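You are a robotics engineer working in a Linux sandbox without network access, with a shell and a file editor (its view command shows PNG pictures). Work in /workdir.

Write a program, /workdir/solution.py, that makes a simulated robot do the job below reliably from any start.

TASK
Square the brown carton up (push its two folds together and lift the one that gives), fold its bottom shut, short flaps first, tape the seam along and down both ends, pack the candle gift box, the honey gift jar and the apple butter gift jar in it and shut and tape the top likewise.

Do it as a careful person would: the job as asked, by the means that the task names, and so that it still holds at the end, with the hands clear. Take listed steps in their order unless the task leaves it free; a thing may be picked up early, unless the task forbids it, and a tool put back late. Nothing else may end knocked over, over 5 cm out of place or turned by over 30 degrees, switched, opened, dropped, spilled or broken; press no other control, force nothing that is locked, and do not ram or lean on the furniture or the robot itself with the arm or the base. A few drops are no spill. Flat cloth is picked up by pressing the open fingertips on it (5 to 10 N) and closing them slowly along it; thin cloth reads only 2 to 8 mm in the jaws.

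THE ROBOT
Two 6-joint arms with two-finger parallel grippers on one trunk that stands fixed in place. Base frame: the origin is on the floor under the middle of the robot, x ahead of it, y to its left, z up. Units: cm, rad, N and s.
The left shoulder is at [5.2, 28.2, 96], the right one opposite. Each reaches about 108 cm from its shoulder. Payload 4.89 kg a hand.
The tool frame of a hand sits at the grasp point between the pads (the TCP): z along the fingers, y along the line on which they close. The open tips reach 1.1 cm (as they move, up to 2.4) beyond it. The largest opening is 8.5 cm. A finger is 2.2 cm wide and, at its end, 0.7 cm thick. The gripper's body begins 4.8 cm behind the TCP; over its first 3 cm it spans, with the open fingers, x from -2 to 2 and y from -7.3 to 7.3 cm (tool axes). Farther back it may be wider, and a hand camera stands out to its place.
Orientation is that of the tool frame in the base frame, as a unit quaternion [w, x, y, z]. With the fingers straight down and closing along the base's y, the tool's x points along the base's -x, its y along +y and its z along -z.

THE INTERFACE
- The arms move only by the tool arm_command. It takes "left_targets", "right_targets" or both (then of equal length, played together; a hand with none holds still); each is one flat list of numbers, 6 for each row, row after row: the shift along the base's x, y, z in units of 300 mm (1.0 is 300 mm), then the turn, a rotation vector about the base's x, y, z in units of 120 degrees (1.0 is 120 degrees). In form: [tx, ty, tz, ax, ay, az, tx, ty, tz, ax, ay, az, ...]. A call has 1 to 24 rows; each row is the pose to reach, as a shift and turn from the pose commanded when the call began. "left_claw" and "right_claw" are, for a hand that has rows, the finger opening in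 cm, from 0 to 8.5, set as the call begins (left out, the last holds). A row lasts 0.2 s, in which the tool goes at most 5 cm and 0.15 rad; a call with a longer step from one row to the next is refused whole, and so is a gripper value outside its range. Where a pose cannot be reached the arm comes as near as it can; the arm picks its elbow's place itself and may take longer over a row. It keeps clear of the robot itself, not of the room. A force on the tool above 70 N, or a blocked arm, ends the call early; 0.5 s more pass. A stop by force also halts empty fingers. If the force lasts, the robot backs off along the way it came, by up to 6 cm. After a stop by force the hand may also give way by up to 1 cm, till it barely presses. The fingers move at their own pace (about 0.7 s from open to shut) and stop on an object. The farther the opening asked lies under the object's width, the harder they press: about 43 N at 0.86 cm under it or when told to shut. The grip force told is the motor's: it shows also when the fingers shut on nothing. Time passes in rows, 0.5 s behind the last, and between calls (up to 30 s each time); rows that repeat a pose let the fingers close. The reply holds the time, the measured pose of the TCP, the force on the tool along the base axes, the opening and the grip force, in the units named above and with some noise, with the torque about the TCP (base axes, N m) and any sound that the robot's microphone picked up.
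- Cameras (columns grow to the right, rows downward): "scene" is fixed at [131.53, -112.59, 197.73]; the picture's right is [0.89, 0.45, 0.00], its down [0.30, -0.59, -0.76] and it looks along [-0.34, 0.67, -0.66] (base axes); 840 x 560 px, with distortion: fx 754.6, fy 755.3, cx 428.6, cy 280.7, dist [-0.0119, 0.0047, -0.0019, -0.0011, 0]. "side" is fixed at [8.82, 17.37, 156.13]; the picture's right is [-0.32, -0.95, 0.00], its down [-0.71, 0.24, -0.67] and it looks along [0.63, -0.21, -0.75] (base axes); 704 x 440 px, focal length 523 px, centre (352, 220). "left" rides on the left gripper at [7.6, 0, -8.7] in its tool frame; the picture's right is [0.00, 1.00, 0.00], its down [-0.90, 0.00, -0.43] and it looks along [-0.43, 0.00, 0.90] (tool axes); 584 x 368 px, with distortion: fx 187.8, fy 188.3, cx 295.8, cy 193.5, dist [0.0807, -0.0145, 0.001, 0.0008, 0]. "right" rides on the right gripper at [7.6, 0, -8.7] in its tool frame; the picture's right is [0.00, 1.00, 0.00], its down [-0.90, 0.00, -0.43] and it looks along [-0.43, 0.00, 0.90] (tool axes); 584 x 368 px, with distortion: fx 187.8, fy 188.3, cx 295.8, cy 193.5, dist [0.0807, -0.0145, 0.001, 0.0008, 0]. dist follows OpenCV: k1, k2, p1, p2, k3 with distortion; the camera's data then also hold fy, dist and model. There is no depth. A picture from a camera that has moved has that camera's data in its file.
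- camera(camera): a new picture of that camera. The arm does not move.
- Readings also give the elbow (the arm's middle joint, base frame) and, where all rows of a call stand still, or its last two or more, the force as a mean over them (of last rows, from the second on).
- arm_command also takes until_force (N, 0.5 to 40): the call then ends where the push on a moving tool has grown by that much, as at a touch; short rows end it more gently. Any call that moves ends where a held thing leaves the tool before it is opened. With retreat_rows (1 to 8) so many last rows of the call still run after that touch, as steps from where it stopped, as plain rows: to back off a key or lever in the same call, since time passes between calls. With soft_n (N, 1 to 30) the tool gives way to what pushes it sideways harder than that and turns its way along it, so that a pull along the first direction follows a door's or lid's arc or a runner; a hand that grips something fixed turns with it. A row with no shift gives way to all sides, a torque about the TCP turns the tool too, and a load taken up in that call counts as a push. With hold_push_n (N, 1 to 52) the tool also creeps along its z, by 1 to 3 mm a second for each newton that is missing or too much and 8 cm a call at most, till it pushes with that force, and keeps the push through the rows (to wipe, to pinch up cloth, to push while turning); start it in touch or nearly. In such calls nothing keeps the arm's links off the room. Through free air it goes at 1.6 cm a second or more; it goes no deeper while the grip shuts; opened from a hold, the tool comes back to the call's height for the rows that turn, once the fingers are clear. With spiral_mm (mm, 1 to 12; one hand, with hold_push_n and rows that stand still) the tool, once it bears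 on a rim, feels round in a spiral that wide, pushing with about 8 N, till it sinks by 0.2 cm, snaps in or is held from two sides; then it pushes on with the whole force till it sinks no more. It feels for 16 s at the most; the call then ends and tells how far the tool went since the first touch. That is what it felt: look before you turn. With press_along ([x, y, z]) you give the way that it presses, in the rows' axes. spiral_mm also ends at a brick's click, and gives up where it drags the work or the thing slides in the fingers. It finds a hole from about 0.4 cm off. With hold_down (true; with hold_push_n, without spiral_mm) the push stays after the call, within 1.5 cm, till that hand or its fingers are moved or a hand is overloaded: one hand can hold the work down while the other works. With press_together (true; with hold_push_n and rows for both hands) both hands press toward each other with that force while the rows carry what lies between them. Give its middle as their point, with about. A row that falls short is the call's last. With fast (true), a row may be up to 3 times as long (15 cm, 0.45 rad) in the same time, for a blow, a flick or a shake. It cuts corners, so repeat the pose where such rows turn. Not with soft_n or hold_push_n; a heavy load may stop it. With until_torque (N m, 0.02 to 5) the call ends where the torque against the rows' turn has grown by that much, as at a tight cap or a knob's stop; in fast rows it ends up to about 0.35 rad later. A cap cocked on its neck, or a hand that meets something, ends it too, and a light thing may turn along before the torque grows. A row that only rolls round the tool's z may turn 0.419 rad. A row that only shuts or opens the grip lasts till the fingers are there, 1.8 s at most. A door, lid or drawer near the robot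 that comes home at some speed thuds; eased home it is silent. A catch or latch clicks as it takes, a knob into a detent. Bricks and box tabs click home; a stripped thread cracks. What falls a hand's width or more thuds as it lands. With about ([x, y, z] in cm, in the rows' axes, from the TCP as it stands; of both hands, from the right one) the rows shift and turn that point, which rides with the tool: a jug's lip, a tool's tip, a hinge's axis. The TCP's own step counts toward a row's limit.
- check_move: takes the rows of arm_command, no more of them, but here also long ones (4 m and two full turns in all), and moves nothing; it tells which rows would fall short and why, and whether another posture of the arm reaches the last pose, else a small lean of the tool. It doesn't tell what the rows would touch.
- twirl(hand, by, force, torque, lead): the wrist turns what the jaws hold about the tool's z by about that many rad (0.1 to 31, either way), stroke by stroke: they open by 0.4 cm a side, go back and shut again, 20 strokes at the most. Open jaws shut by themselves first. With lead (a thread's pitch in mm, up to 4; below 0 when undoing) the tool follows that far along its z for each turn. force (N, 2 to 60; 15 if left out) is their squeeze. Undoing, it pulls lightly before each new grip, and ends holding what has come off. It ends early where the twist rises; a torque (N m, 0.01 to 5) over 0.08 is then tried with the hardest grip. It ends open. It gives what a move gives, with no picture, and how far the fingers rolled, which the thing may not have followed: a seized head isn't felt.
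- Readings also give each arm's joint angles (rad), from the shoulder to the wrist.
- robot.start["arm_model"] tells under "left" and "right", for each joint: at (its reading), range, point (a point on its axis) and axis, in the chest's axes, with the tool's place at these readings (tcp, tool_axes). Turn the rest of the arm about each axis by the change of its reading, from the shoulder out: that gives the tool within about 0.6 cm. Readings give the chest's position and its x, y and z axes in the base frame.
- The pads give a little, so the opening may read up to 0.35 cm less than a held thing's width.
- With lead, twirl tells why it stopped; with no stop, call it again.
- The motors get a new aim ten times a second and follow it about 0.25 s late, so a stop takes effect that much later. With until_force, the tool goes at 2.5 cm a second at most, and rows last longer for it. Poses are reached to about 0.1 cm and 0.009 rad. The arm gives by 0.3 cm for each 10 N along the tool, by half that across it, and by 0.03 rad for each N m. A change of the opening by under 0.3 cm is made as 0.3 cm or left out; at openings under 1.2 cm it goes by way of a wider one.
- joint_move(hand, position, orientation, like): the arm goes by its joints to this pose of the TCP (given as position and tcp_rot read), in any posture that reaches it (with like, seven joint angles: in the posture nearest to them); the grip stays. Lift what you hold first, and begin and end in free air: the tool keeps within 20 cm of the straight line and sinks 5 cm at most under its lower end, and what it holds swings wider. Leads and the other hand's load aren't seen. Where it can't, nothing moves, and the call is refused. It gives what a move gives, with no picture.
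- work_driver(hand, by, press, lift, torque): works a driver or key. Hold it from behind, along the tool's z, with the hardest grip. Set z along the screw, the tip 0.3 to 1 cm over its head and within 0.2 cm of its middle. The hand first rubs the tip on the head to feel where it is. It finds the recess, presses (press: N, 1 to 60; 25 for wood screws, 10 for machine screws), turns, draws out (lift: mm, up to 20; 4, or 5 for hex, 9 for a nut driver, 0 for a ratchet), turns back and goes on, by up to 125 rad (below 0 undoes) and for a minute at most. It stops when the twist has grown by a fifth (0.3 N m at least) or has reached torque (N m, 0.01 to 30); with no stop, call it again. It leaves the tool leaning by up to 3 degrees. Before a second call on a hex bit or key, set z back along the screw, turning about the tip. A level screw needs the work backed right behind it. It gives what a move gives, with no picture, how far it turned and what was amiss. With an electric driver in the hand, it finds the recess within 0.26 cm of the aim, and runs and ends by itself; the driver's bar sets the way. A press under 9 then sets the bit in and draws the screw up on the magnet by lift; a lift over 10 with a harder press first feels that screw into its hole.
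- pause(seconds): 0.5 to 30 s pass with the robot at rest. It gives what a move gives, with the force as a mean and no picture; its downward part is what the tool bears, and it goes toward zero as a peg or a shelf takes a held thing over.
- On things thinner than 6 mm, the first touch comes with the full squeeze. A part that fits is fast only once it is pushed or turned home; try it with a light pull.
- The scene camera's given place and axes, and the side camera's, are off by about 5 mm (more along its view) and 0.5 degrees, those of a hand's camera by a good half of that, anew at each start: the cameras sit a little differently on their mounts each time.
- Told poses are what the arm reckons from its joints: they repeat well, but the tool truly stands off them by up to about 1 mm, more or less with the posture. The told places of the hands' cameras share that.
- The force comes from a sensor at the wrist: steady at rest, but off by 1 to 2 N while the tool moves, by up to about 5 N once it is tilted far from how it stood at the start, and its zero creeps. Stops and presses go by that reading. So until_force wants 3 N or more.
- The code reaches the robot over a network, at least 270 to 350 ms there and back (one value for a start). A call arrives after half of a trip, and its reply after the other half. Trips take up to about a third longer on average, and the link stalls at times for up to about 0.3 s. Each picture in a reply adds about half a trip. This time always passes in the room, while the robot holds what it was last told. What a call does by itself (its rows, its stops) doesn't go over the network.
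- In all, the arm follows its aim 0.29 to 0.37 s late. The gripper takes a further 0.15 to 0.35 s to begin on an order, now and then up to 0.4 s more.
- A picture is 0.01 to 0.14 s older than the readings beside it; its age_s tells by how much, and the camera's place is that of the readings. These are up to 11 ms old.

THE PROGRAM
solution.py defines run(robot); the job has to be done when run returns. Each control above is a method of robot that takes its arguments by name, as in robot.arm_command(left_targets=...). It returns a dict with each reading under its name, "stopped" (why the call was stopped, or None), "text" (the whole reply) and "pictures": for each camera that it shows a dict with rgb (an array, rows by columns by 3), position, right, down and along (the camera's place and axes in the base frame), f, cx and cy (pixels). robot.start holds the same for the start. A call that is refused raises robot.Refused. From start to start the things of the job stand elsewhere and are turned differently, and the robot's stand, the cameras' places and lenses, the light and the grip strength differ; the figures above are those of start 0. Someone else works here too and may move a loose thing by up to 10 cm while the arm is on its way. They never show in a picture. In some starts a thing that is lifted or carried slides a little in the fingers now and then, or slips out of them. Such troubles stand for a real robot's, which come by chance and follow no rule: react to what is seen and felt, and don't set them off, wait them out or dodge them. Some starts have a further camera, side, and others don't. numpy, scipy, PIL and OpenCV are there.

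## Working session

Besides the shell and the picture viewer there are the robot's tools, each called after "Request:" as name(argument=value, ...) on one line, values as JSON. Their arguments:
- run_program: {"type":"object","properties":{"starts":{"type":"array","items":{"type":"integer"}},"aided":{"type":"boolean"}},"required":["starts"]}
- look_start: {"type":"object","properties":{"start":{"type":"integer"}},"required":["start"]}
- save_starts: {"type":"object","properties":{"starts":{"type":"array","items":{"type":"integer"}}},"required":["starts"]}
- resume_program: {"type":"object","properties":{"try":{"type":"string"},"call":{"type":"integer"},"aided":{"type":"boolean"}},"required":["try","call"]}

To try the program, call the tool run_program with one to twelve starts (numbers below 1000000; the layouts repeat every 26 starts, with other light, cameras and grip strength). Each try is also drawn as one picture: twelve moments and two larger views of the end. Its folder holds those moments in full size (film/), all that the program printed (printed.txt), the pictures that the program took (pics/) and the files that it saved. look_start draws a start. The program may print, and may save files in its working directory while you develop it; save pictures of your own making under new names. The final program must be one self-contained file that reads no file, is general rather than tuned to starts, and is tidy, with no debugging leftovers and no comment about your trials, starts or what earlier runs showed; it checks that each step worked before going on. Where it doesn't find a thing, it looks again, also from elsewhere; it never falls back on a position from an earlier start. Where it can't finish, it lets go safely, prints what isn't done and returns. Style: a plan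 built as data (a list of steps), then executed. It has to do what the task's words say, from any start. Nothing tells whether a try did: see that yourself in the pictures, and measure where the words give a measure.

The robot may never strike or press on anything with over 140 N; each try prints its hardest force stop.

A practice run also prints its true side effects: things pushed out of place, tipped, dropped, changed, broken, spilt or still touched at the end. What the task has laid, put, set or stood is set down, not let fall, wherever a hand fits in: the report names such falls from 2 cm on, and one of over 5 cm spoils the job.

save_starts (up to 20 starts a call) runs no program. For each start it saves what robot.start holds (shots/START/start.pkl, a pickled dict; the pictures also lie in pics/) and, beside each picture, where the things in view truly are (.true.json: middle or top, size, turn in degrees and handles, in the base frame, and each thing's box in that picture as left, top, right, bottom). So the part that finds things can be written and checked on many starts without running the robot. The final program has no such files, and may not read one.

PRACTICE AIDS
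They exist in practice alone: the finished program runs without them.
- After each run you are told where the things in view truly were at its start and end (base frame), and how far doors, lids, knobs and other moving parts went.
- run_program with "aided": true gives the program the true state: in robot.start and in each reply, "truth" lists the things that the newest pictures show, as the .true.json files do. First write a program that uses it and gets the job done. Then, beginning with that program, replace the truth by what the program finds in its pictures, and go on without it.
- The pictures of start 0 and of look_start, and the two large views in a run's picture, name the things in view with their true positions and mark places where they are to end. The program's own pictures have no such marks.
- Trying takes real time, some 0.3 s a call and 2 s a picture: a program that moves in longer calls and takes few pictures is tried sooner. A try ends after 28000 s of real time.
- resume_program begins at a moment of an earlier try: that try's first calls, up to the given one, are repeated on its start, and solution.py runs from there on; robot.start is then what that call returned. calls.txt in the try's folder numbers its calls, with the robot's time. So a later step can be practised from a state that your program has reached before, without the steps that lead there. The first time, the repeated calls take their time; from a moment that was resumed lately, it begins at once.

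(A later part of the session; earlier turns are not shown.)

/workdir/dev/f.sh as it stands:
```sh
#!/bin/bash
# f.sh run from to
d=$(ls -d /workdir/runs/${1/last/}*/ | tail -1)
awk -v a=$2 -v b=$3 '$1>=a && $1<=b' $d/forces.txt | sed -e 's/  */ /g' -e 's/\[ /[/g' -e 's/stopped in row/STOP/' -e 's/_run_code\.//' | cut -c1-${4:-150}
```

```bash
cd /workdir; dev/f.sh 060 305 345 130 | cut -d' ' -f1,3-
```

```text
305 attempt2.experiment l [-4.9 19.1 29.8] F[-1 -1 -2] w8.5 g0 r [-27.2 -0.4 30.5] F[1 2 -3] w2.2 g36 
306 drop_in.<lambda> l [-4.9 19.1 29.8] F[-1 -1 -2] w8.5 g0 r [-27.1 -0.4 35. ] F[1 2 -4] w2.2 g36 
307 drop_in.<lambda> l [-4.9 19.1 29.8] F[-1 -1 -2] w8.5 g0 r [-27.2 -0.4 41. ] F[1 2 0] w6.0 g0 
308 let_go.back_off l [-4.9 19.1 32. ] F[0 -2 -3] w8.5 g0 r [-27.2 -0.4 41. ] F[1 2 0] w6.0 g0 
309 inspect.travel l [-4.9 19. 46. ] F[0 -1 -2] w8.5 g0 r [2.8 2.2 41.6] F[0 1 0] w8.5 g0 
310 inspect.travel l [-13.1 4.1 45.1] F[0 -1 -1] w8.5 g0 r [14.3 -8.8 46. ] F[0 1 0] w8.5 g0 
311 inspect.travel l [-18.9 -0.1 28.2] F[1 0 0] w8.5 g0 r [19.2 0. 28.2] F[0 1 0] w8.5 g0 
314 inspect.travel l [-11.7 -0.9 26.8] F[0 0 0] w8.5 g0 r [24. -2.2 26.9] F[-1 1 0] w8.5 g0 
317 hunt.travel l [-14.4 -1.5 26.1] F[-50 0 13] w8.5 g0 r [-10.3 1.3 34.6] F[49 0 -14] w7.9 g0 
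318 let_go.back_off l [-14.7 -1.7 28.8] F[-50 -1 -36] w8.5 g0 r [-10.3 1.3 36.9] F[49 1 35] w8.6 g0 
319 inspect.travel l [-11.6 -1.4 27.6] F[0 0 0] w8.5 g0 r [21.4 -3.7 28. ] F[-1 1 0] w8.5 g0 
322 survey.travel l [-17.6 14.7 37.2] F[0 0 0] w8.5 g0 r [35.6 -3.6 36.8] F[0 1 0] w8.5 g0 
325 survey.travel l [-43.4 13.7 37.3] F[0 0 0] w8.5 g0 r [13.2 8.4 37.5] F[0 0 0] w8.5 g0 
328 survey.travel l [-28.8 7.3 41.3] F[0 0 0] w8.5 g0 r [30.2 -8.4 41.4] F[0 1 0] w8.5 g0 
331 survey.travel l [-51.5 3.1 41.3] F[0 0 0] w8.5 g0 r [7.9 -0.2 41.3] F[0 0 0] w8.5 g0 
334 inspect.travel l [-51.6 3.1 41.3] F[0 0 1] w8.5 g0 r [-3.8 11.4 19.3] F[0 0 0] w8.5 g0 
336 inspect.travel l [-51.6 3.1 41.3] F[0 0 0] w8.5 g0 r [-17.4 3.2 19.3] F[0 0 0] w8.5 g0 
338 make_ready.travel l [-42.5 26.5 34. ] F[0 0 0] w8.5 g0 r [-17.4 3.2 19.3] F[-1 0 0] w8.5 g0 
339 tip.travel l [-42.5 26.4 34. ] F[0 0 0] w8.5 g0 r [-27. 2.4 21.4] F[0 0 0] w0.0 g29 
340 tip.approach l [-42.5 26.4 34. ] F[0 1 0] w8.5 g0 r [-27. 2.4 10.7] F[0 1 0] w0.0 g29 
341 make_ready.tip l [-42.5 26.4 34. ] F[0 0 0] w8.5 g0 r [-21.7 -7.2 12.8] F[-1 1 0] w0.0 g29 
342 make_ready.tip l [-42.5 26.4 34. ] F[0 0 0] w8.5 g0 r [-20.8 -9. 12.8] F[0 0 0] w0.0 g29 
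343 make_ready.tip l [-42.5 26.4 34. ] F[0 0 0] w8.5 g0 r [-20.7 -9. 20.8] F[0 0 0] w0.0 g29 
344 inspect.travel l [-42.5 26.4 34. ] F[0 0 0] w8.5 g0 r [-13.9 -4.8 19.3] F[0 0 -1] w8.5 g0 
```

View /workdir/runs/060_start16/film.png

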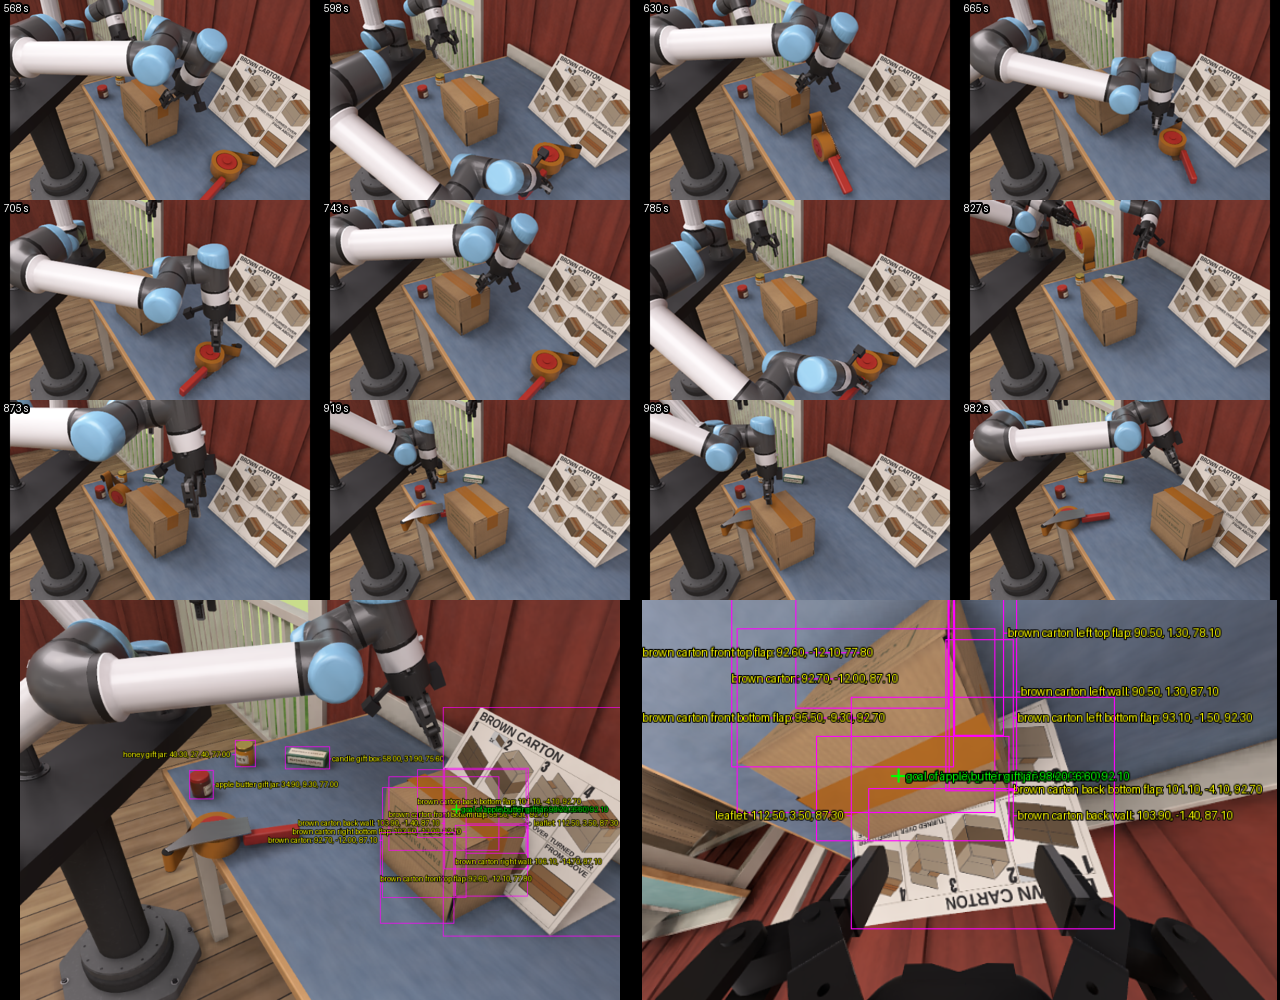

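```bash
cd /workdir/src; wc -l *; cat 1_base* 2_arms*
```

```text
  153 1_base.py
  286 2_arms.py
  247 3_sight.py
   84 4_bench.py
  125 5_eyes.py
  264 6_poses.py
  195 7_carton.py
   93 8a_gifts.py
  342 8b_gun.py
   63 9_plan.py
 1852 total
"""Makes up a flat carton, tapes its bottom, packs three gifts in it and tapes its top.

Lengths are in cm and forces in N. Angles are in degrees, but for joint angles and the size of rows (rad).
"""
import itertools
import math
import re
from collections import namedtuple
from functools import partial

import cv2
import numpy as np
from scipy.optimize import minimize
from scipy.spatial.transform import Rotation

HANDS = ('left', 'right')
UP = np.array([0.0, 0.0, 1.0])
TABLE = 74.0

# The carton: half its inside length and width, the height of its walls, the length of its flaps, its board.
HALF_LENGTH, HALF_WIDTH, WALL, FLAP, BOARD = 11.0, 7.5, 11.1, 7.5, 0.35
HALF_TUBE = WALL / 2 + FLAP
HALF_FLAT = HALF_LENGTH + HALF_WIDTH + 0.1
END = HALF_LENGTH + BOARD
SIDE = HALF_WIDTH + BOARD


class Trouble(Exception):
    """Something did not work; the step may be tried again."""


class Jammed(Trouble):
    """Flaps have caught on something."""


class Slipped(Trouble):
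    """What a hand held has moved in its fingers or left them."""


# ---------------------------------------------------------------- geometry

Pose = namedtuple('Pose', 'p R')


def vec(*parts):
    return np.array(parts, float)


def norm(v):
    return float(np.linalg.norm(v))


def unit(v):
    return v / norm(v)


def cos(angle):
    return math.cos(math.radians(angle))


def sin(angle):
    return math.sin(math.radians(angle))


def wrap(angle, period=360.0):
    return (angle + period / 2) % period - period / 2


def heading(yaw):
    return vec(cos(yaw), sin(yaw), 0)


def bearing(v):
    return math.degrees(math.atan2(v[1], v[0]))


def cross(a, b):
    return vec(a[1] * b[2] - a[2] * b[1], a[2] * b[0] - a[0] * b[2], a[0] * b[1] - a[1] * b[0])


def spin(axis, angle):
    return Rotation.from_rotvec(axis * math.radians(angle)).as_matrix()


def twist(before, after):
    """The rotation vector that takes one orientation to the other."""
    return Rotation.from_matrix(after @ before.T).as_rotvec()


def frame(z, x):
    """The orientation with this z axis and its x axis as near to x as can be."""
    z = unit(z)
    x = unit(x - z * (x @ z))
    return np.column_stack([x, cross(z, x), z])


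def moved(pose, shift):
    return Pose(pose.p + shift, pose.R)


def lifted(poses, height):
    return {hand: moved(pose, UP * height) for hand, pose in poses.items()}


def ramp(value, low, high):
    return np.clip((value - low) / (high - low), 0, 1)


def climb(score, state, scales, limits, stride, finest):
    """Changes one number of the state at a time, in ever finer strides, for as long as the score grows."""
    best = score(state)
    while stride >= finest:
        before = best
        for index, sign in itertools.product(range(len(state)), (1, -1)):
            while True:
                trial = state.copy()
                trial[index] += sign * stride * scales[index]
                value = score(trial) if limits[index][0] <= trial[index] <= limits[index][1] else -math.inf
                if value <= best + 1e-5:
                    break
                state, best = trial, value
        if best < before + 1e-3:
            stride /= 2
    return state


class Spot:
    """A place on the table with a heading: u runs along it, v to its left."""

    def __init__(self, x, y, yaw=0.0):
        self.p, self.yaw = vec(x, y, TABLE), yaw
        self.u, self.v = heading(yaw), heading(yaw + 90)
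        self.axes = np.array([self.u, self.v, UP])

    def at(self, u=0.0, v=0.0, z=0.0):
        return self.p + vec(u, v, z) @ self.axes

    def world(self, points):
        return self.p + np.asarray(points) @ self.axes

    def local(self, points):
        return (points - self.p) @ self.axes.T

    def step(self, u=0.0, v=0.0, yaw=0.0):
        return Spot(*self.at(u, v)[:2], self.yaw + yaw)

    def toward(self, other, share):
        return Spot(*(self.p + (other.p - self.p) * share)[:2], self.yaw + wrap(other.yaw - self.yaw) * share)

    def near(self, other, distance, angle=180.0):
        return norm(other.p - self.p) <= distance and abs(wrap(other.yaw - self.yaw)) <= angle


# ---------------------------------------------------------------- a model of the arms

SHOULDER = vec(6, -42, 96)
UPPER_ARM, FOREARM, WRIST_ASIDE, WRIST_AHEAD, TOOL = 42.5, 39.2, 13.4, 10.0, 24.2
JOINT_RANGE = np.array([[-2.96, 2.96], [-1.65, 1.95], [-1.0, 2.86], [-1.15, 4.76], [0.15, 2.96], [-3.05, 3.05]])
MIRROR = {'right': np.eye(3), 'left': np.diag([1.0, -1.0, 1.0])}
EYE = vec(7.6, 0, -8.7)
ARM_BALLS = 18
HAND_BALLS = np.array([(0, 0, -25.7, 4.5), (0, 0, -20, 4.3), (0, 0, -15, 4.0), (0, 0, -11, 4.0), (7.8, 0, -9.5, 2.6),
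                       (-4, 0, -10, 2.6), (0, 4.5, -5.5, 2.6), (0, -4.5, -5.5, 2.6), (0, 3, 0, 2.0), (0, -3, 0, 2.0)])


def tip_reach(opening):
    """How far the fingertips stand beyond the TCP."""
    return float(np.interp(opening, [0, 3, 5, 7, 8.5], [2.4, 2.3, 2.05, 1.6, 1.1]))


def touching(point, normal, R, opening):
    """The pose in which the fingertips just touch a surface at this point."""
    facing = R.T @ normal
    clear = 1.1 * abs(facing[0]) + (opening / 2 + 0.7) * abs(facing[1])
    return Pose(point - R[:, 2] * tip_reach(opening) + normal * clear, R)


def joints(hand, pose):
    """The joint angles for a pose (the left arm as the right one's mirror image) and the room left, in cm."""
    mirror = MIRROR[hand]
    x, z = mirror @ pose.R[:, 0], mirror @ pose.R[:, 2]
    wrist = mirror @ pose.p - TOOL * z - SHOULDER
    pan = math.atan2(wrist[1], wrist[0]) - math.asin(min(1.0, WRIST_ASIDE / math.hypot(wrist[0], wrist[1])))
    ahead, beside = vec(math.cos(pan), math.sin(pan), 0), vec(-math.sin(pan), math.cos(pan), 0)
    pitch = math.atan2(-(z @ ahead), -z[2])
    link = ahead * math.cos(pitch) - UP * math.sin(pitch)
    out, high = (wrist - WRIST_AHEAD * link) @ ahead, wrist[2] - WRIST_AHEAD * link[2]
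    span = math.hypot(out, high)
    elbow = math.acos(max(-1.0, min(1.0, (span ** 2 - UPPER_ARM ** 2 - FOREARM ** 2) / (2 * UPPER_ARM * FOREARM))))
    lift = math.atan2(out, high) - math.atan2(FOREARM * math.sin(elbow), UPPER_ARM + FOREARM * math.cos(elbow))
    q = vec(pan, lift, elbow, (lift + elbow - pitch + 1.33) % math.tau - 1.33,
            math.acos(max(-1.0, min(1.0, z @ beside))), math.atan2(cross(x, link) @ z, -link @ x))
    to_limit = min((q - JOINT_RANGE[:, 0]).min(), (JOINT_RANGE[:, 1] - q).min())
    return q, min(UPPER_ARM + FOREARM - span, 25 * to_limit)


def room(hand, *poses):
    return min(joints(hand, pose)[1] for pose in poses)


def body(hand, q, load=()):
    """The tool's pose at these joint angles, and balls (x, y, z, radius) that cover the arm, hand and load."""
    ahead, beside = vec(math.cos(q[0]), math.sin(q[0]), 0), vec(-math.sin(q[0]), math.cos(q[0]), 0)
    pitch = q[1] + q[2] - q[3]
    link = ahead * math.cos(pitch) - UP * math.sin(pitch)
    elbow = SHOULDER + UPPER_ARM * (ahead * math.sin(q[1]) + UP * math.cos(q[1]))
    wrist = elbow + FOREARM * (ahead * math.sin(q[1] + q[2]) + UP * math.cos(q[1] + q[2]))
    z = beside * math.cos(q[4]) - math.sin(q[4]) * (ahead * math.sin(pitch) + UP * math.cos(pitch))
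    x = -link * math.cos(q[5]) - cross(z, link) * math.sin(q[5])
    mirror = MIRROR[hand]
    pose = Pose(mirror @ (wrist + WRIST_AHEAD * link + WRIST_ASIDE * beside + TOOL * z), frame(mirror @ z, mirror @ x))
    arm = [(*(SHOULDER + (elbow - SHOULDER) * k + 13.8 * beside), 6.2) for k in (0, 0.25, 0.5, 0.75, 1.0)]
    arm += [(*point, 6.2) for point in (SHOULDER, elbow, elbow + 6 * beside)]
    arm += [(*(elbow + (wrist - elbow) * k + 0.7 * beside), 4.5) for k in (0.2, 0.36, 0.52, 0.68, 0.84)]
    arm += [(*(wrist + k * beside), 4.5) for k in (-1.5, 4, 9)]
    arm += [(*(wrist + WRIST_ASIDE * beside + k * link), 4.5) for k in (-1.5, 4)]
    arm, tool = np.array(arm), np.array([*HAND_BALLS, *load])
    arm[:, :3] = arm[:, :3] @ mirror
    tool[:, :3] = pose.p + tool[:, :3] @ pose.R.T
    return pose, np.vstack([arm, tool])


def arm_gap(one, other):
    """The room between two arms' balls, beyond what the robot keeps free by itself."""
    distance = np.linalg.norm(one[:, None, :3] - other[None, :, :3], axis=2)
    return float((distance - one[:, None, 3] - other[None, :, 3]).min()) - 3.0


def within_reach(hand, pose):
    """The pose, drawn in toward the shoulder as far as is needed to reach it."""
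    inward = unit((MIRROR[hand] @ SHOULDER - pose.p) * vec(1, 1, 0))
    for distance in range(0, 40, 2):
        if joints(hand, moved(pose, inward * distance))[0][2] > 0.35:
            break
    return moved(pose, inward * distance)


def outward(hand, point):
    """The level direction in which this arm points when it reaches for the point."""
    offset = MIRROR[hand] @ point - SHOULDER
    return MIRROR[hand] @ heading(bearing(offset) - math.degrees(math.asin(min(1.0, WRIST_ASIDE / norm(offset[:2])))))


def leaning(direction, tilt):
    """Fingers down but tilted toward a direction, with the camera on the opposite side."""
    return frame(direction * sin(tilt) - UP * cos(tilt), -direction * cos(tilt) - UP * sin(tilt))


def aside(hand):
    """Where a hand waits that has nothing to do."""
    return Pose(MIRROR[hand] @ vec(55, -42, TABLE + 34), leaning(vec(1, 0, 0), 0))


def overlook(hand, point, distance):
    """A pose from which the hand's camera sees the point from above, clear of the fingers."""
    direction = outward(hand, point)
    for tilt in range(0, 51, 5):
        R = leaning(direction, tilt)
        pose = Pose(point - (R[:, 2] - 0.1 * R[:, 0]) * distance - R @ EYE, R)
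        if room(hand, pose) > 2:
            break
    return within_reach(hand, pose)


# ---------------------------------------------------------------- moving the arms

def between(start, goal, count):
    turn = twist(start.R, goal.R)
    return [Pose(start.p + (goal.p - start.p) * k / count, Rotation.from_rotvec(turn * k / count).as_matrix() @ start.R)
            for k in range(1, count + 1)]


def rows_needed(start, goal, step, turn):
    return max(1, math.ceil(norm(goal.p - start.p) / step - 1e-6), math.ceil(norm(twist(start.R, goal.R)) / turn - 1e-6))


class Arms:
    """Both arms, with the poses that they were last told to take."""

    def __init__(self, robot, bench):
        self.robot, self.bench, self.reply = robot, bench, robot.start
        self.aim = {hand: self.pose(hand) for hand in HANDS}
        self.held, self.load = dict.fromkeys(HANDS), dict.fromkeys(HANDS, ())
        self.heard, self.lost = '', {}

    def pose(self, hand):
        w, x, y, z = self.reply[hand + '_tcp_rot']
        return Pose(vec(*self.reply[hand + '_position']), Rotation.from_quat([x, y, z, w]).as_matrix())

    def force(self, hand):
        return vec(*self.reply[hand + '_contact_force'])

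    def opening(self, hand):
        return self.reply[hand + '_grip_width']

    def holds(self, hand):
        return self.opening(hand) > 1.2 and self.reply[hand + '_grip_force'] > 3

    def take_reply(self, reply):
        self.reply = reply
        self.heard += ' '.join(re.findall(r'heard:.*', reply['text']))
        for hand in HANDS:
            if self.held[hand] and not self.holds(hand):
                name, self.held[hand], self.load[hand] = self.held[hand].name, None, ()
                self.lost[name] = hand, Spot(*self.pose(hand).p[:2]).p
                raise Slipped(f'the {name} has slipped from the {hand} hand')

    def wait(self, seconds):
        self.take_reply(self.robot.pause(seconds=seconds))

    def play(self, paths, claws=None, until=None):
        """Plays rows of poses, as many for each hand. Tells whether a touch of `until` newtons ended them."""
        count, done = len(next(iter(paths.values()))), 0
        extras = {hand + '_claw': float(opening) for hand, opening in (claws or {}).items()}
        while done < count:
            call = dict(extras, until_force=until) if until else dict(extras)
            for hand, path in paths.items():
                start = self.aim[hand]
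                call[hand + '_targets'] = [float(x) for pose in path[done:done + 24]
                                           for x in (*(pose.p - start.p) / 30, *twist(start.R, pose.R) * 3 / math.tau)]
            try:
                reply = self.robot.arm_command(**call)
            except self.robot.Refused as refusal:
                raise Trouble(f'a move was refused: {refusal}')
            self.reply, extras = reply, {}
            stopped, short = reply['stopped'], 'out of reach' in reply['text']
            self.aim.update({hand: path[done:done + 24][-1] for hand, path in paths.items()})
            self.aim.update({hand: self.pose(hand) for hand in (HANDS if stopped else paths if short else ())})
            self.take_reply(reply)
            if stopped and until and 'force on the tool changed' in stopped:
                return True
            if stopped and 'left the tool' not in stopped:
                raise Trouble(f'an arm was stopped: {stopped}')
            if stopped:
                done += max(int(re.search(r'row (\d+)', stopped)[1]) - 1, 0)
            else:
                done += 24
                if short and any(norm(self.aim[hand].p - path[:done][-1].p) > 0.7 for hand, path in paths.items()):
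                    raise Trouble('a pose was out of reach')
        return False

    def move(self, *stations, step=3.0, turn=0.12, claws=None, until=None):
        """Goes on straight lines through stations, each with a pose for one hand or both; gently with a thing in hand."""
        last = {hand: self.aim[hand] for hand in stations[0]}
        paths = {hand: [] for hand in last}
        if any(self.held[hand] for hand in last):
            step, turn = min(step, 1.5), min(turn, 0.06)
        for station in stations:
            count = max(rows_needed(last[hand], station[hand], step, turn) for hand in last)
            for hand in last:
                paths[hand] += between(last[hand], station[hand], count)
            last = station
        return self.play(paths, claws, until)

    def shift(self, hand, by, **options):
        return self.move({hand: moved(self.aim[hand], by)}, **options)

    def feel(self, hand, by, force=4.0):
        """Goes slowly until the hand touches something, and tells where that was."""
        if not self.shift(hand, by, step=0.3, until=force):
            raise Trouble(f'the {hand} hand did not meet what it felt for')
        return self.aim[hand].p

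    def approach(self, *stations):
        """Goes where nothing should be in the way, and stops if something is."""
        if self.move(*stations, step=0.5, turn=0.04, until=7.0):
            raise Trouble('a hand met something on its way')

    def grip(self, hand, kind, opening, width, load):
        """Shuts the fingers on a thing of this width; the load is given as balls in the tool's frame."""
        self.play({hand: [self.aim[hand]] * 4}, {hand: opening})
        if not self.holds(hand) or abs(self.opening(hand) - width) > 0.7:
            self.release(hand, 8.5)
            raise Trouble(f'the {hand} hand did not get hold of the {kind.name}')
        self.held[hand], self.load[hand] = kind, load
        self.bench.note(kind.name, None)

    def release(self, hand, opening):
        self.held[hand], self.load[hand] = None, ()
        self.play({hand: [self.aim[hand]] * 3}, {hand: opening})

    def back_off(self, hand):
        """Lifts a hand clear of whatever it was at."""
        pose = self.aim[hand]
        if self.held[hand] and self.bench.headroom(body(hand, joints(hand, pose)[0], self.load[hand])[1]) > 1.5:
            return
        if pose.p[2] < TABLE + 32:
            self.move({hand: within_reach(hand, moved(pose, UP * min(TABLE + 32 - pose.p[2], 12)))}, step=1.5)

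    def swing(self, hand, goal, opening, turn=0.12):
        """Goes by the joints, which turns the wrist whichever way its limits allow."""
        start, end = joints(hand, self.aim[hand])[0], joints(hand, goal)[0]
        self.move(*({hand: body(hand, q)[0]} for q in np.linspace(start, end, 12)[1:-1]), {hand: goal},
                  turn=turn, claws={hand: opening})

    def route(self, goals, level, order):
        """Joint angles, row by row, that lead to the goals by way of the given height."""
        now = {hand: joints(hand, self.aim[hand])[0] for hand in HANDS}
        legs = {}
        for hand, goal in goals.items():
            high = [within_reach(hand, moved(pose, UP * (level - pose.p[2]))) if pose.p[2] < level else pose
                    for pose in (self.aim[hand], goal)]
            legs[hand] = [joints(hand, pose)[0] for pose in (*high, goal)]
        steps = [(0, HANDS)] + [(1, hands) for hands in order] + [(2, HANDS)]
        rows = []
        for leg, hands in steps:
            target = {hand: legs[hand][leg] if hand in hands and hand in goals else now[hand] for hand in HANDS}
            count = math.ceil(max(np.abs((target[hand] - now[hand]) * (3, 2.5, 1.5, 1, 1, 0.8)).max() for hand in HANDS) / 0.1)
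            rows += [{hand: now[hand] + (target[hand] - now[hand]) * k / count for hand in HANDS} for k in range(1, count + 1)]
            now = target
        return rows

    def clearance(self, row, hands):
        balls = {hand: body(hand, row[hand], self.load[hand])[1] for hand in HANDS}
        return min(arm_gap(*balls.values()), *(self.bench.headroom(balls[hand]) for hand in hands))

    def travel(self, goals, claws=None):
        """Takes one hand or both to poses in free air, round the other arm and over what is on the table."""
        if min(room(hand, goal) for hand, goal in goals.items()) < 0:
            raise Trouble('a pose is out of reach')
        ends = [{hand: joints(hand, poses.get(hand, self.aim[hand]))[0] for hand in HANDS} for poses in ({}, goals)]
        wanted = min(3.0, *(self.clearance(row, goals) - 0.3 for row in ends))
        orders = [[HANDS], [['left'], ['right']], [['right'], ['left']]] if len(goals) == 2 else [[HANDS]]
        best = -math.inf, None
        for level, order in itertools.product((0, 14, 22, 30, 38, 46), orders):
            rows = self.route(goals, TABLE + level, order)
            clear = min((self.clearance(row, goals) for row in rows[::2]), default=wanted)
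            best = max(best, (clear, rows), key=lambda choice: choice[0])
            if clear >= wanted:
                break
        if best[0] < min(wanted, 0.0) - 1.0:
            if len(goals) == 1:
                return self.travel({hand: goals.get(hand, aside(hand)) for hand in HANDS}, claws)
            raise Trouble('there is no free way for the arms')
        self.move(*({hand: body(hand, row[hand])[0] for hand in goals} for row in best[1][:-1]), goals, goals,
                  step=4.5, turn=0.14, claws=claws)
        self.aim.update({hand: self.pose(hand) for hand in goals})
```

```bash
cd /workdir/src; cat 3_sight* 4_bench*
```

```text
# ---------------------------------------------------------------- seeing

TABLE_COLOUR = vec(103, 114, 135)
Part = namedtuple('Part', 'look points')
Kind = namedtuple('Kind', 'name shape period least extras bounds', defaults=((), ()))
Match = namedtuple('Match', 'kind spot extras score sound')

# How much a pixel of each colour speaks for or against its belonging to a thing.
LOOKS = {
    'carton': {'card': 1, 'amber': 1, 'table': -1},
    'candles': {'green': 1, 'table': -1, 'amber': -0.5, 'red': -0.5},
    'label': {'pale': 1, 'table': -1},
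    'honey': {'amber': 1, 'gleam': 1, 'table': -1, 'green': -0.5},
    'apple butter': {'red': 1, 'table': -1, 'green': -0.5, 'card': -0.3},
    'red plastic': {'red': 1, 'table': -1, 'card': -0.5, 'amber': -0.3},
    'tape': {'amber': 1, 'table': -0.5, 'card': -0.5, 'red': 0.3},
    'shaded tape': {'amber': 1, 'card': 0.4, 'table': -1},
}


def colour_classes(rgb):
    """For each colour that matters, how surely each pixel has it. The table top serves as the white balance."""
    pixels = rgb.astype(np.float32) + 4
    sample = pixels[::4, ::4].reshape(-1, 3)
    sample = sample[(sample[:, 2] > 1.1 * sample[:, 0]) & (sample[:, 1] > 40) & (sample[:, 1] < 215)]
    if len(sample) > 300:
        gain = TABLE_COLOUR / np.median(sample, axis=0)
        pixels *= np.clip(gain / gain[1], 0.9, 1.1).astype(np.float32)
    r, b = np.log(pixels[..., 0] / pixels[..., 1]), np.log(pixels[..., 2] / pixels[..., 1])
    lit = ramp(pixels.max(axis=2), 25, 50)
    red = ramp(r + 0.5 * np.minimum(b, 0), 0.22, 0.42) * lit
    amber = ramp(-b, 0.48, 0.64) * ramp(r, -0.08, -0.02) * (1 - red) * lit
    return {'red': red, 'amber': amber,
            'card': ramp(r - b, 0.2, 0.42) * ramp(r, 0.05, 0.13) * np.clip(1 - red - amber, 0, 1) * lit,
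            'green': ramp(-r, 0.06, 0.16) * ramp(-b, -0.02, 0.1) * lit,
            'table': ramp(b - r, 0.0, 0.18) * ramp(b, 0.02, 0.08) * ramp(r, -0.27, -0.21) * ramp(-r, -0.08, 0.0) * lit,
            'pale': ramp(pixels.min(axis=2), 120, 160) * ramp(r - b, 0.0, 0.06) * ramp(b - r, -0.4, -0.3),
            'gleam': ramp(pixels[..., :2].min(axis=2), 205, 235) * ramp(-b, 0.12, 0.25) * (1 - amber),
            'blueness': b, 'light': pixels.mean(axis=2)}


class View:
    """A picture, freed of its lens's distortion and sorted into colours."""

    def __init__(self, picture, bench, trust=1.0):
        self.eye, self.bench, self.trust = vec(*picture['position']), bench, trust
        self.axes = np.array([picture['right'], picture['down'], picture['along']], float)
        self.focal, self.centre = vec(picture['f'], picture.get('fy', picture['f'])), vec(picture['cx'], picture['cy'])
        lens = np.array([[self.focal[0], 0, self.centre[0]], [0, self.focal[1], self.centre[1]], [0, 0, 1]])
        rgb = cv2.undistort(np.ascontiguousarray(picture['rgb']), lens, vec(*picture.get('dist', [0] * 5)))
        self.colours, self.size, self.evidences = colour_classes(rgb), vec(*rgb.shape[1::-1]), {}

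    def project(self, points):
        """Pixel places of points; those behind the camera land far outside the picture."""
        seen = (points - self.eye) @ self.axes.T
        return np.where(seen[..., 2:] > 1, seen[..., :2] / np.maximum(seen[..., 2:], 1) * self.focal + self.centre, -1e5)

    def on_level(self, pixels, z):
        """Where the rays through pixels meet a level plane; those that never do land far away."""
        rays = ((pixels - self.centre) / self.focal) @ self.axes[:2] + self.axes[2]
        return self.eye + rays * ((z - self.eye[2]) / np.minimum(rays[..., 2:], -1e-3))

    def sample(self, layer, points):
        """A layer of the picture, read at a grid of points."""
        pixels = self.project(points).astype(np.float32)
        return cv2.remap(layer, pixels[..., 0], pixels[..., 1], cv2.INTER_LINEAR)

    def evidence(self, look):
        """Each pixel's vote. Brown counts for the carton only where the table, not the floor, lies behind it."""
        if look not in self.evidences:
            votes = sum(weight * self.colours[colour] for colour, weight in LOOKS[look].items())
            if look == 'carton':
                pixels = np.dstack(np.meshgrid(np.arange(self.size[0]), np.arange(self.size[1])))
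                votes = np.where(self.bench.read(self.bench.plain, self.on_level(pixels, TABLE)), votes, np.minimum(votes, 0))
            self.evidences[look] = votes.astype(np.float32)
        return self.evidences[look]

    def outline(self, parts, border=2):
        """For each look of a shape: the pixels that it covers, and the votes there."""
        parts = [part for part in parts if part.look in LOOKS]
        corners = [self.project(part.points) for part in parts]
        if min(c.min() for c in corners) < -3000 or max(c.max() for c in corners) > 3000:
            return []
        low = np.maximum(np.vstack(corners).min(axis=0) - border, 0).astype(int)
        high = np.minimum(np.vstack(corners).max(axis=0) + border + 1, self.size).astype(int)
        if (high - low).min() < 4:
            return []
        masks = {}
        for part, points in zip(parts, corners):
            mask = masks.setdefault(part.look, np.zeros((high - low)[::-1], np.uint8))
            cv2.fillConvexPoly(mask, cv2.convexHull(np.round((points - low) * 16).astype(np.int32)), 255, cv2.LINE_AA, 4)
        return [(mask.astype(np.float32) / 255, self.evidence(look)[low[1]:high[1], low[0]:high[0]])
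                for look, mask in masks.items()]


def placed(shape, spot, extras=()):
    return [Part(part.look, spot.world(part.points)) for part in shape(*extras)]


def extent(match):
    return np.vstack([part.points for part in placed(match.kind.shape, match.spot, match.extras)])


def agreement(view, parts):
    """The shares of an outline that speak for it and against it, how much of its colour lies just outside, and its area."""
    depth = (parts[0].points.mean(axis=0) - view.eye) @ view.axes[2]
    width = int(np.clip(1.5 * view.focal[0] / max(depth, 1), 3, 25))
    layers = view.outline(parts, width + 1)
    area = sum(mask.sum() for mask, _ in layers)
    if area < 20:
        return vec(0, 0, 0, 0)
    whole = np.maximum.reduce([mask for mask, _ in layers])
    rim = cv2.dilate(whole, np.ones((2 * width + 1,) * 2, np.uint8)) - cv2.dilate(whole, np.ones((3, 3), np.uint8))
    return vec(sum((mask * np.maximum(votes, 0)).sum() for mask, votes in layers) / area,
               sum((mask * np.maximum(-votes, 0)).sum() for mask, votes in layers) / area,
               (rim * np.maximum(layers[0][1], 0)).sum() / (rim.sum() + 1e-6), area * (depth / view.focal[0]) ** 2)


def judge(views, kind, spot, extras):
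    """How well a thing at this spot agrees with the views in which anything of the spot is to be seen."""
    parts = placed(kind.shape, spot, extras)
    shares = np.array([agreement(view, parts) for view in views])
    weights = [view.trust * min(1.0, 4 * share[:2].sum()) + 1e-6 for view, share in zip(views, shares)]
    filled, missing, spilled, _ = np.average(shares, 0, weights)
    explained = sum(view.trust * share[3] * (share[0] - share[1] - share[2]) for view, share in zip(views, shares))
    return Match(kind, spot, extras, explained, filled - missing - spilled > max(kind.least, 0.45 * filled))


def fit(views, kind, spot, extras=None, stride=2.0, finest=0.06):
    """Slides, turns and adjusts a shape until its outline lies best on what the views show."""
    extras = kind.extras if extras is None else extras
    areas = [sum(mask.sum() for mask, _ in view.outline(placed(kind.shape, spot, extras))) for view in views]
    used = [(view, view.trust / area) for view, area in zip(views, areas) if area > 20]

    def score(state):
        parts = placed(kind.shape, spot.step(*state[:3]), state[3:])
        return sum(weight * float((mask * votes).sum()) for view, weight in used for mask, votes in view.outline(parts))

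    limits = [(-15, 15), (-15, 15), (-90, 90) if kind.period else (0, 0), *kind.bounds]
    state = climb(score, vec(0, 0, 0, *extras), (1, 1, 4, *[8] * len(extras)), limits, stride, finest)
    return judge(views, kind, spot.step(*state[:3]), tuple(state[3:]))


def best_of(matches):
    return max(matches, key=lambda match: (match.sound, match.score))


def search(views, kind, free, yaw=0.0):
    """The best fit of a thing anywhere on the free cells of the table, turned by half its period at the most."""
    def rank(match):
        return bool(bench.read(free & (bench.inset > -2), extent(match).mean(axis=0))), match.sound, match.score

    bench, parts = views[0].bench, kind.shape(*kind.extras)
    overhang = np.ptp(np.vstack([part.points for part in parts])[:, 0]) / 4
    allowed = free & (bench.inset > np.where(bench.ground < 0, -overhang, -2))
    centres = [part.points.mean(axis=0) for part in parts[:2] if part.look == parts[0].look]
    cells = Bench.CELLS + UP * centres[0][2]
    votes = sum(view.trust * view.sample(np.maximum(view.evidence(parts[0].look), 0), cells) for view in views)
    votes = cv2.GaussianBlur(votes * allowed, (0, 0), np.ptp(parts[0].points, axis=0)[:2].min() / 3)
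    rough = []
    for _ in range(5):
        peak = cells[np.unravel_index(votes.argmax(), votes.shape)]
        votes[np.linalg.norm(cells - peak, axis=2) < 6] = 0
        for centre in centres:
            seeds = [Spot(*peak[:2], yaw + wrap(turn, kind.period or 360)).step(*-centre[:2]) for turn in range(0, kind.period or 1, 12)]
            rough.append(fit(views, kind, max(seeds, key=lambda seed: judge(views, kind, seed, kind.extras).score), finest=0.9))
    best = max(rough, key=rank)
    match = fit(views, kind, best.spot, best.extras, stride=1.0)
    return match._replace(sound=all(rank(match)[:2]))


# ---------------------------------------------------------------- the shapes of the things

def block(us, vs, zs):
    return np.array(list(itertools.product(us, vs, zs)), float)


def drum(u, v, radius, zs):
    return np.array([(u + radius * cos(a), v + radius * sin(a), z) for a in range(0, 360, 20) for z in zs])


def rigid(*parts):
    return lambda: parts


def tube_shape(angle):
    """The carton lying on a long wall, its end walls at this angle to the table."""
    base = block((-END, END), (-HALF_TUBE, HALF_TUBE), (0,))
    return [Part('carton', np.vstack([base, base + vec(2 * HALF_WIDTH * cos(angle), 0, 2 * HALF_WIDTH * sin(angle) + 2 * BOARD)]))]


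def standing_shape(hinge, short_left, short_right, long_near, long_far):
    """The carton standing, with the upper flaps hinged at this height and folded inward by these angles."""
    parts = [Part('carton', block((-END, END), (-SIDE, SIDE), (0.4, hinge)))]
    for sign, short, long in ((-1, short_left, long_near), (1, short_right, long_far)):
        parts.append(Part('carton', np.vstack([block((sign * (END - r * sin(short)),), (-7.3, 7.3), (hinge - 0.3 + r * cos(short),))
                                               for r in (0, FLAP)])))
        parts.append(Part('carton', np.vstack([block((-10.9, 10.9), (sign * (SIDE - r * sin(long)),), (hinge + r * cos(long),))
                                               for r in (0, FLAP)])))
    return parts


def standing_carton(hinge):
    return Kind('carton', partial(standing_shape, hinge), 180, 0.33, (0, 0, 0, 0), [(-70, 90)] * 4)


# The heights of the upper hinges of the standing carton.
BOTTOM_HINGE, TOP_HINGE = 18.45, 11.2
FLAT = Kind('carton', rigid(Part('carton', block((-HALF_FLAT, HALF_FLAT), (-HALF_TUBE, HALF_TUBE), (0, 1.0)))), 180, 0.45)
TUBE = Kind('carton', tube_shape, 180, 0.33, (85,), [(2, 105)])
LYING = Kind('carton', rigid(Part('carton', block((-END, END), (-HALF_TUBE, WALL / 2 + BOARD), (0, 2 * SIDE)))), 180, 0.3)
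BOTTOM_UP, UPRIGHT = standing_carton(BOTTOM_HINGE), standing_carton(TOP_HINGE)

JAR_RADIUS, JAR_HEIGHT = 2.65, 6.0
JAR = drum(0, 0, JAR_RADIUS, (0.3, JAR_HEIGHT))
CANDLES = Kind('candle gift box', rigid(Part('candles', block((-6, 6), (-2.4, 2.4), (0, 3.2))),
                                        Part('label', block((-5, 5), (-1.5, 1.5), (3.2,)))), 180, 0.18)
HONEY = Kind('honey gift jar', rigid(Part('honey', JAR)), 0, 0.18)
APPLE_BUTTER = Kind('apple butter gift jar', rigid(Part('apple butter', JAR)), 0, 0.18)

# The tape gun: its x runs from the middle of the handle toward the roller, its z away from its side plate.
GUN_HALF_WIDTH, ROLL, ROLLER, ROLLER_RADIUS = 2.9, vec(12.7, 2.9, 0), vec(23.35, -3.45, 0), 1.25
HUB = Part('red plastic', drum(*ROLL[:2], 3.8, (2.4,)))
HANDLE = Part('red plastic', block((-6.2, 6.9), (-1.0, 1.0), (-1.6, 1.6)))
TAPE = Part('tape', drum(*ROLL[:2], 5.65, (-2.4, 2.4)))
NOSE = Part('unseen', drum(*ROLLER[:2], 1.3, (-GUN_HALF_WIDTH, GUN_HALF_WIDTH)))


def resting_gun(roll, pitch, least, *parts):
    """The gun on the table, rolled about its handle and with its front raised; the parts are those in sight then."""
    R = spin(vec(0, -1, 0), pitch) @ spin(vec(1, 0, 0), roll)
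    lowest = min((part.points @ R[2]).min() for part in parts)
    return Kind('tape gun', rigid(*(Part(part.look, part.points @ R.T - UP * lowest) for part in parts)), 360, least)


def beside_plate(part):
    return part.points[part.points[:, 1] > ROLL[1]] * vec(1, 1, -1)


GUN = resting_gun(0, 0, 0.33, HUB, HANDLE, TAPE, NOSE)
GUN_PLATE_UP = resting_gun(180, 0, 0.25, HANDLE._replace(points=np.minimum(HANDLE.points, 4.5)),
                           HUB._replace(points=beside_plate(HUB)), Part('shaded tape', beside_plate(TAPE)), NOSE)
GUN_ON_ROLL, GUN_ON_ROLLER = (resting_gun(roll, pitch, 0.25, HANDLE, TAPE, NOSE._replace(look='shaded tape'))
                              for roll, pitch in ((-90, 23), (90, 7)))
GUNS = (GUN, GUN_PLATE_UP, GUN_ON_ROLL, GUN_ON_ROLLER)


# ---------------------------------------------------------------- the table and what stands on it

def disc(radius):
    return cv2.getStructuringElement(cv2.MORPH_ELLIPSE, (2 * round(radius) + 1,) * 2)


def depth_inside(mask):
    return cv2.distanceTransform(mask.astype(np.uint8), cv2.DIST_L2, 5)


class Bench:
    """A map of the table in cells of 1 cm, with the height of everything known to stand on it."""
    CORNER = vec(-40, -160)
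    CELLS = np.dstack([*np.meshgrid(np.arange(230) + CORNER[0], np.arange(290) + CORNER[1]), np.full((290, 230), TABLE)])
    TALL = 28.0

    def __init__(self):
        self.top = self.plain = np.zeros(self.CELLS.shape[:2], bool)
        self.inset = self.bare = np.zeros(self.top.shape, np.float32)
        self.ground = np.zeros(self.top.shape, np.float32)
        self.things, self.roofs = {}, {}

    def read(self, layer, points):
        cells = np.clip(np.round(points[..., :2] - self.CORNER), 0, vec(*layer.shape[::-1]) - 1).astype(int)
        return layer[cells[..., 1], cells[..., 0]]

    def footprint(self, points):
        mask = np.zeros(self.top.shape, np.uint8)
        cv2.fillConvexPoly(mask, cv2.convexHull(np.round(points[:, :2] - self.CORNER).astype(np.int32)), 1)
        return mask.astype(bool)

    def find_top(self, views):
        """Takes the outline of the table from the large stretches of its colour."""
        def votes(colour):
            return sum(view.trust * view.sample(view.colours[colour], self.CELLS) for view in views)

        self.bare = votes('table')
        seen = (self.bare > np.maximum(0.25, 0.6 * (votes('card') + votes('red')))).astype(np.uint8)
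        _, labels, stats, _ = cv2.connectedComponentsWithStats(cv2.morphologyEx(seen, cv2.MORPH_OPEN, disc(3)))
        large = 1 + np.flatnonzero(stats[1:, cv2.CC_STAT_AREA] > 700)
        if not len(large):
            raise Trouble('the table is not in sight')
        self.top = self.footprint(self.CELLS[np.isin(labels, large)])
        self.inset = depth_inside(self.top) - depth_inside(~self.top)
        self.plain = self.inset > 1

    def find_obstacles(self):
        """Whatever hides the table and is none of the job's things counts as tall, and so does all behind the table."""
        hidden = (self.inset > 1) & (self.bare < 0.25)
        for points in self.things.values():
            hidden &= depth_inside(~self.footprint(points)) > 4
        hidden = cv2.morphologyEx(hidden.astype(np.uint8), cv2.MORPH_OPEN, disc(2)) > 0
        behind = np.any([self.read(self.top, self.CELLS * share) for share in np.linspace(0.3, 1, 36)], axis=0) & (self.inset <= 1)
        blocked = hidden | (cv2.morphologyEx(behind.astype(np.uint8), cv2.MORPH_OPEN, disc(3)) > 0)
        self.plain = (self.inset > 1) & (depth_inside(~hidden) > 1)
        self.ground = np.where(blocked, np.minimum(2 + 2 * depth_inside(blocked), self.TALL), -40)
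        self.roofs = {}

    def note(self, name, points):
        """Keeps where a thing is, by points that span it; with no points, forgets it."""
        self.things.pop(name, None)
        if points is not None:
            self.things[name] = points
        self.roofs = {}

    def heights(self, without=()):
        heights = np.where((self.inset > -3) & ('table' not in without), np.maximum(self.ground, 0), self.ground).astype(np.float32)
        for name, points in self.things.items():
            if name not in without:
                heights[self.footprint(points)] = points[:, 2].max() - TABLE
        return heights

    def headroom(self, balls, without=()):
        """The least room between these balls and anything under or beside them."""
        if without not in self.roofs:
            heights = self.heights(without)
            self.roofs[without] = np.array([cv2.dilate(heights, disc(radius)) for radius in range(0, 13, 2)])
        radii = np.arange(0, 13, 2)[:, None]
        roofs = np.array([self.read(roof, balls) for roof in self.roofs[without]])
        above = balls[:, 2] - TABLE - roofs
        distance = np.hypot(np.maximum(radii - 1, 0), np.maximum(above, 0)) + np.minimum(above, 0) * (radii == 0)
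        return float((distance.min(axis=0) - balls[:, 3]).min())
```

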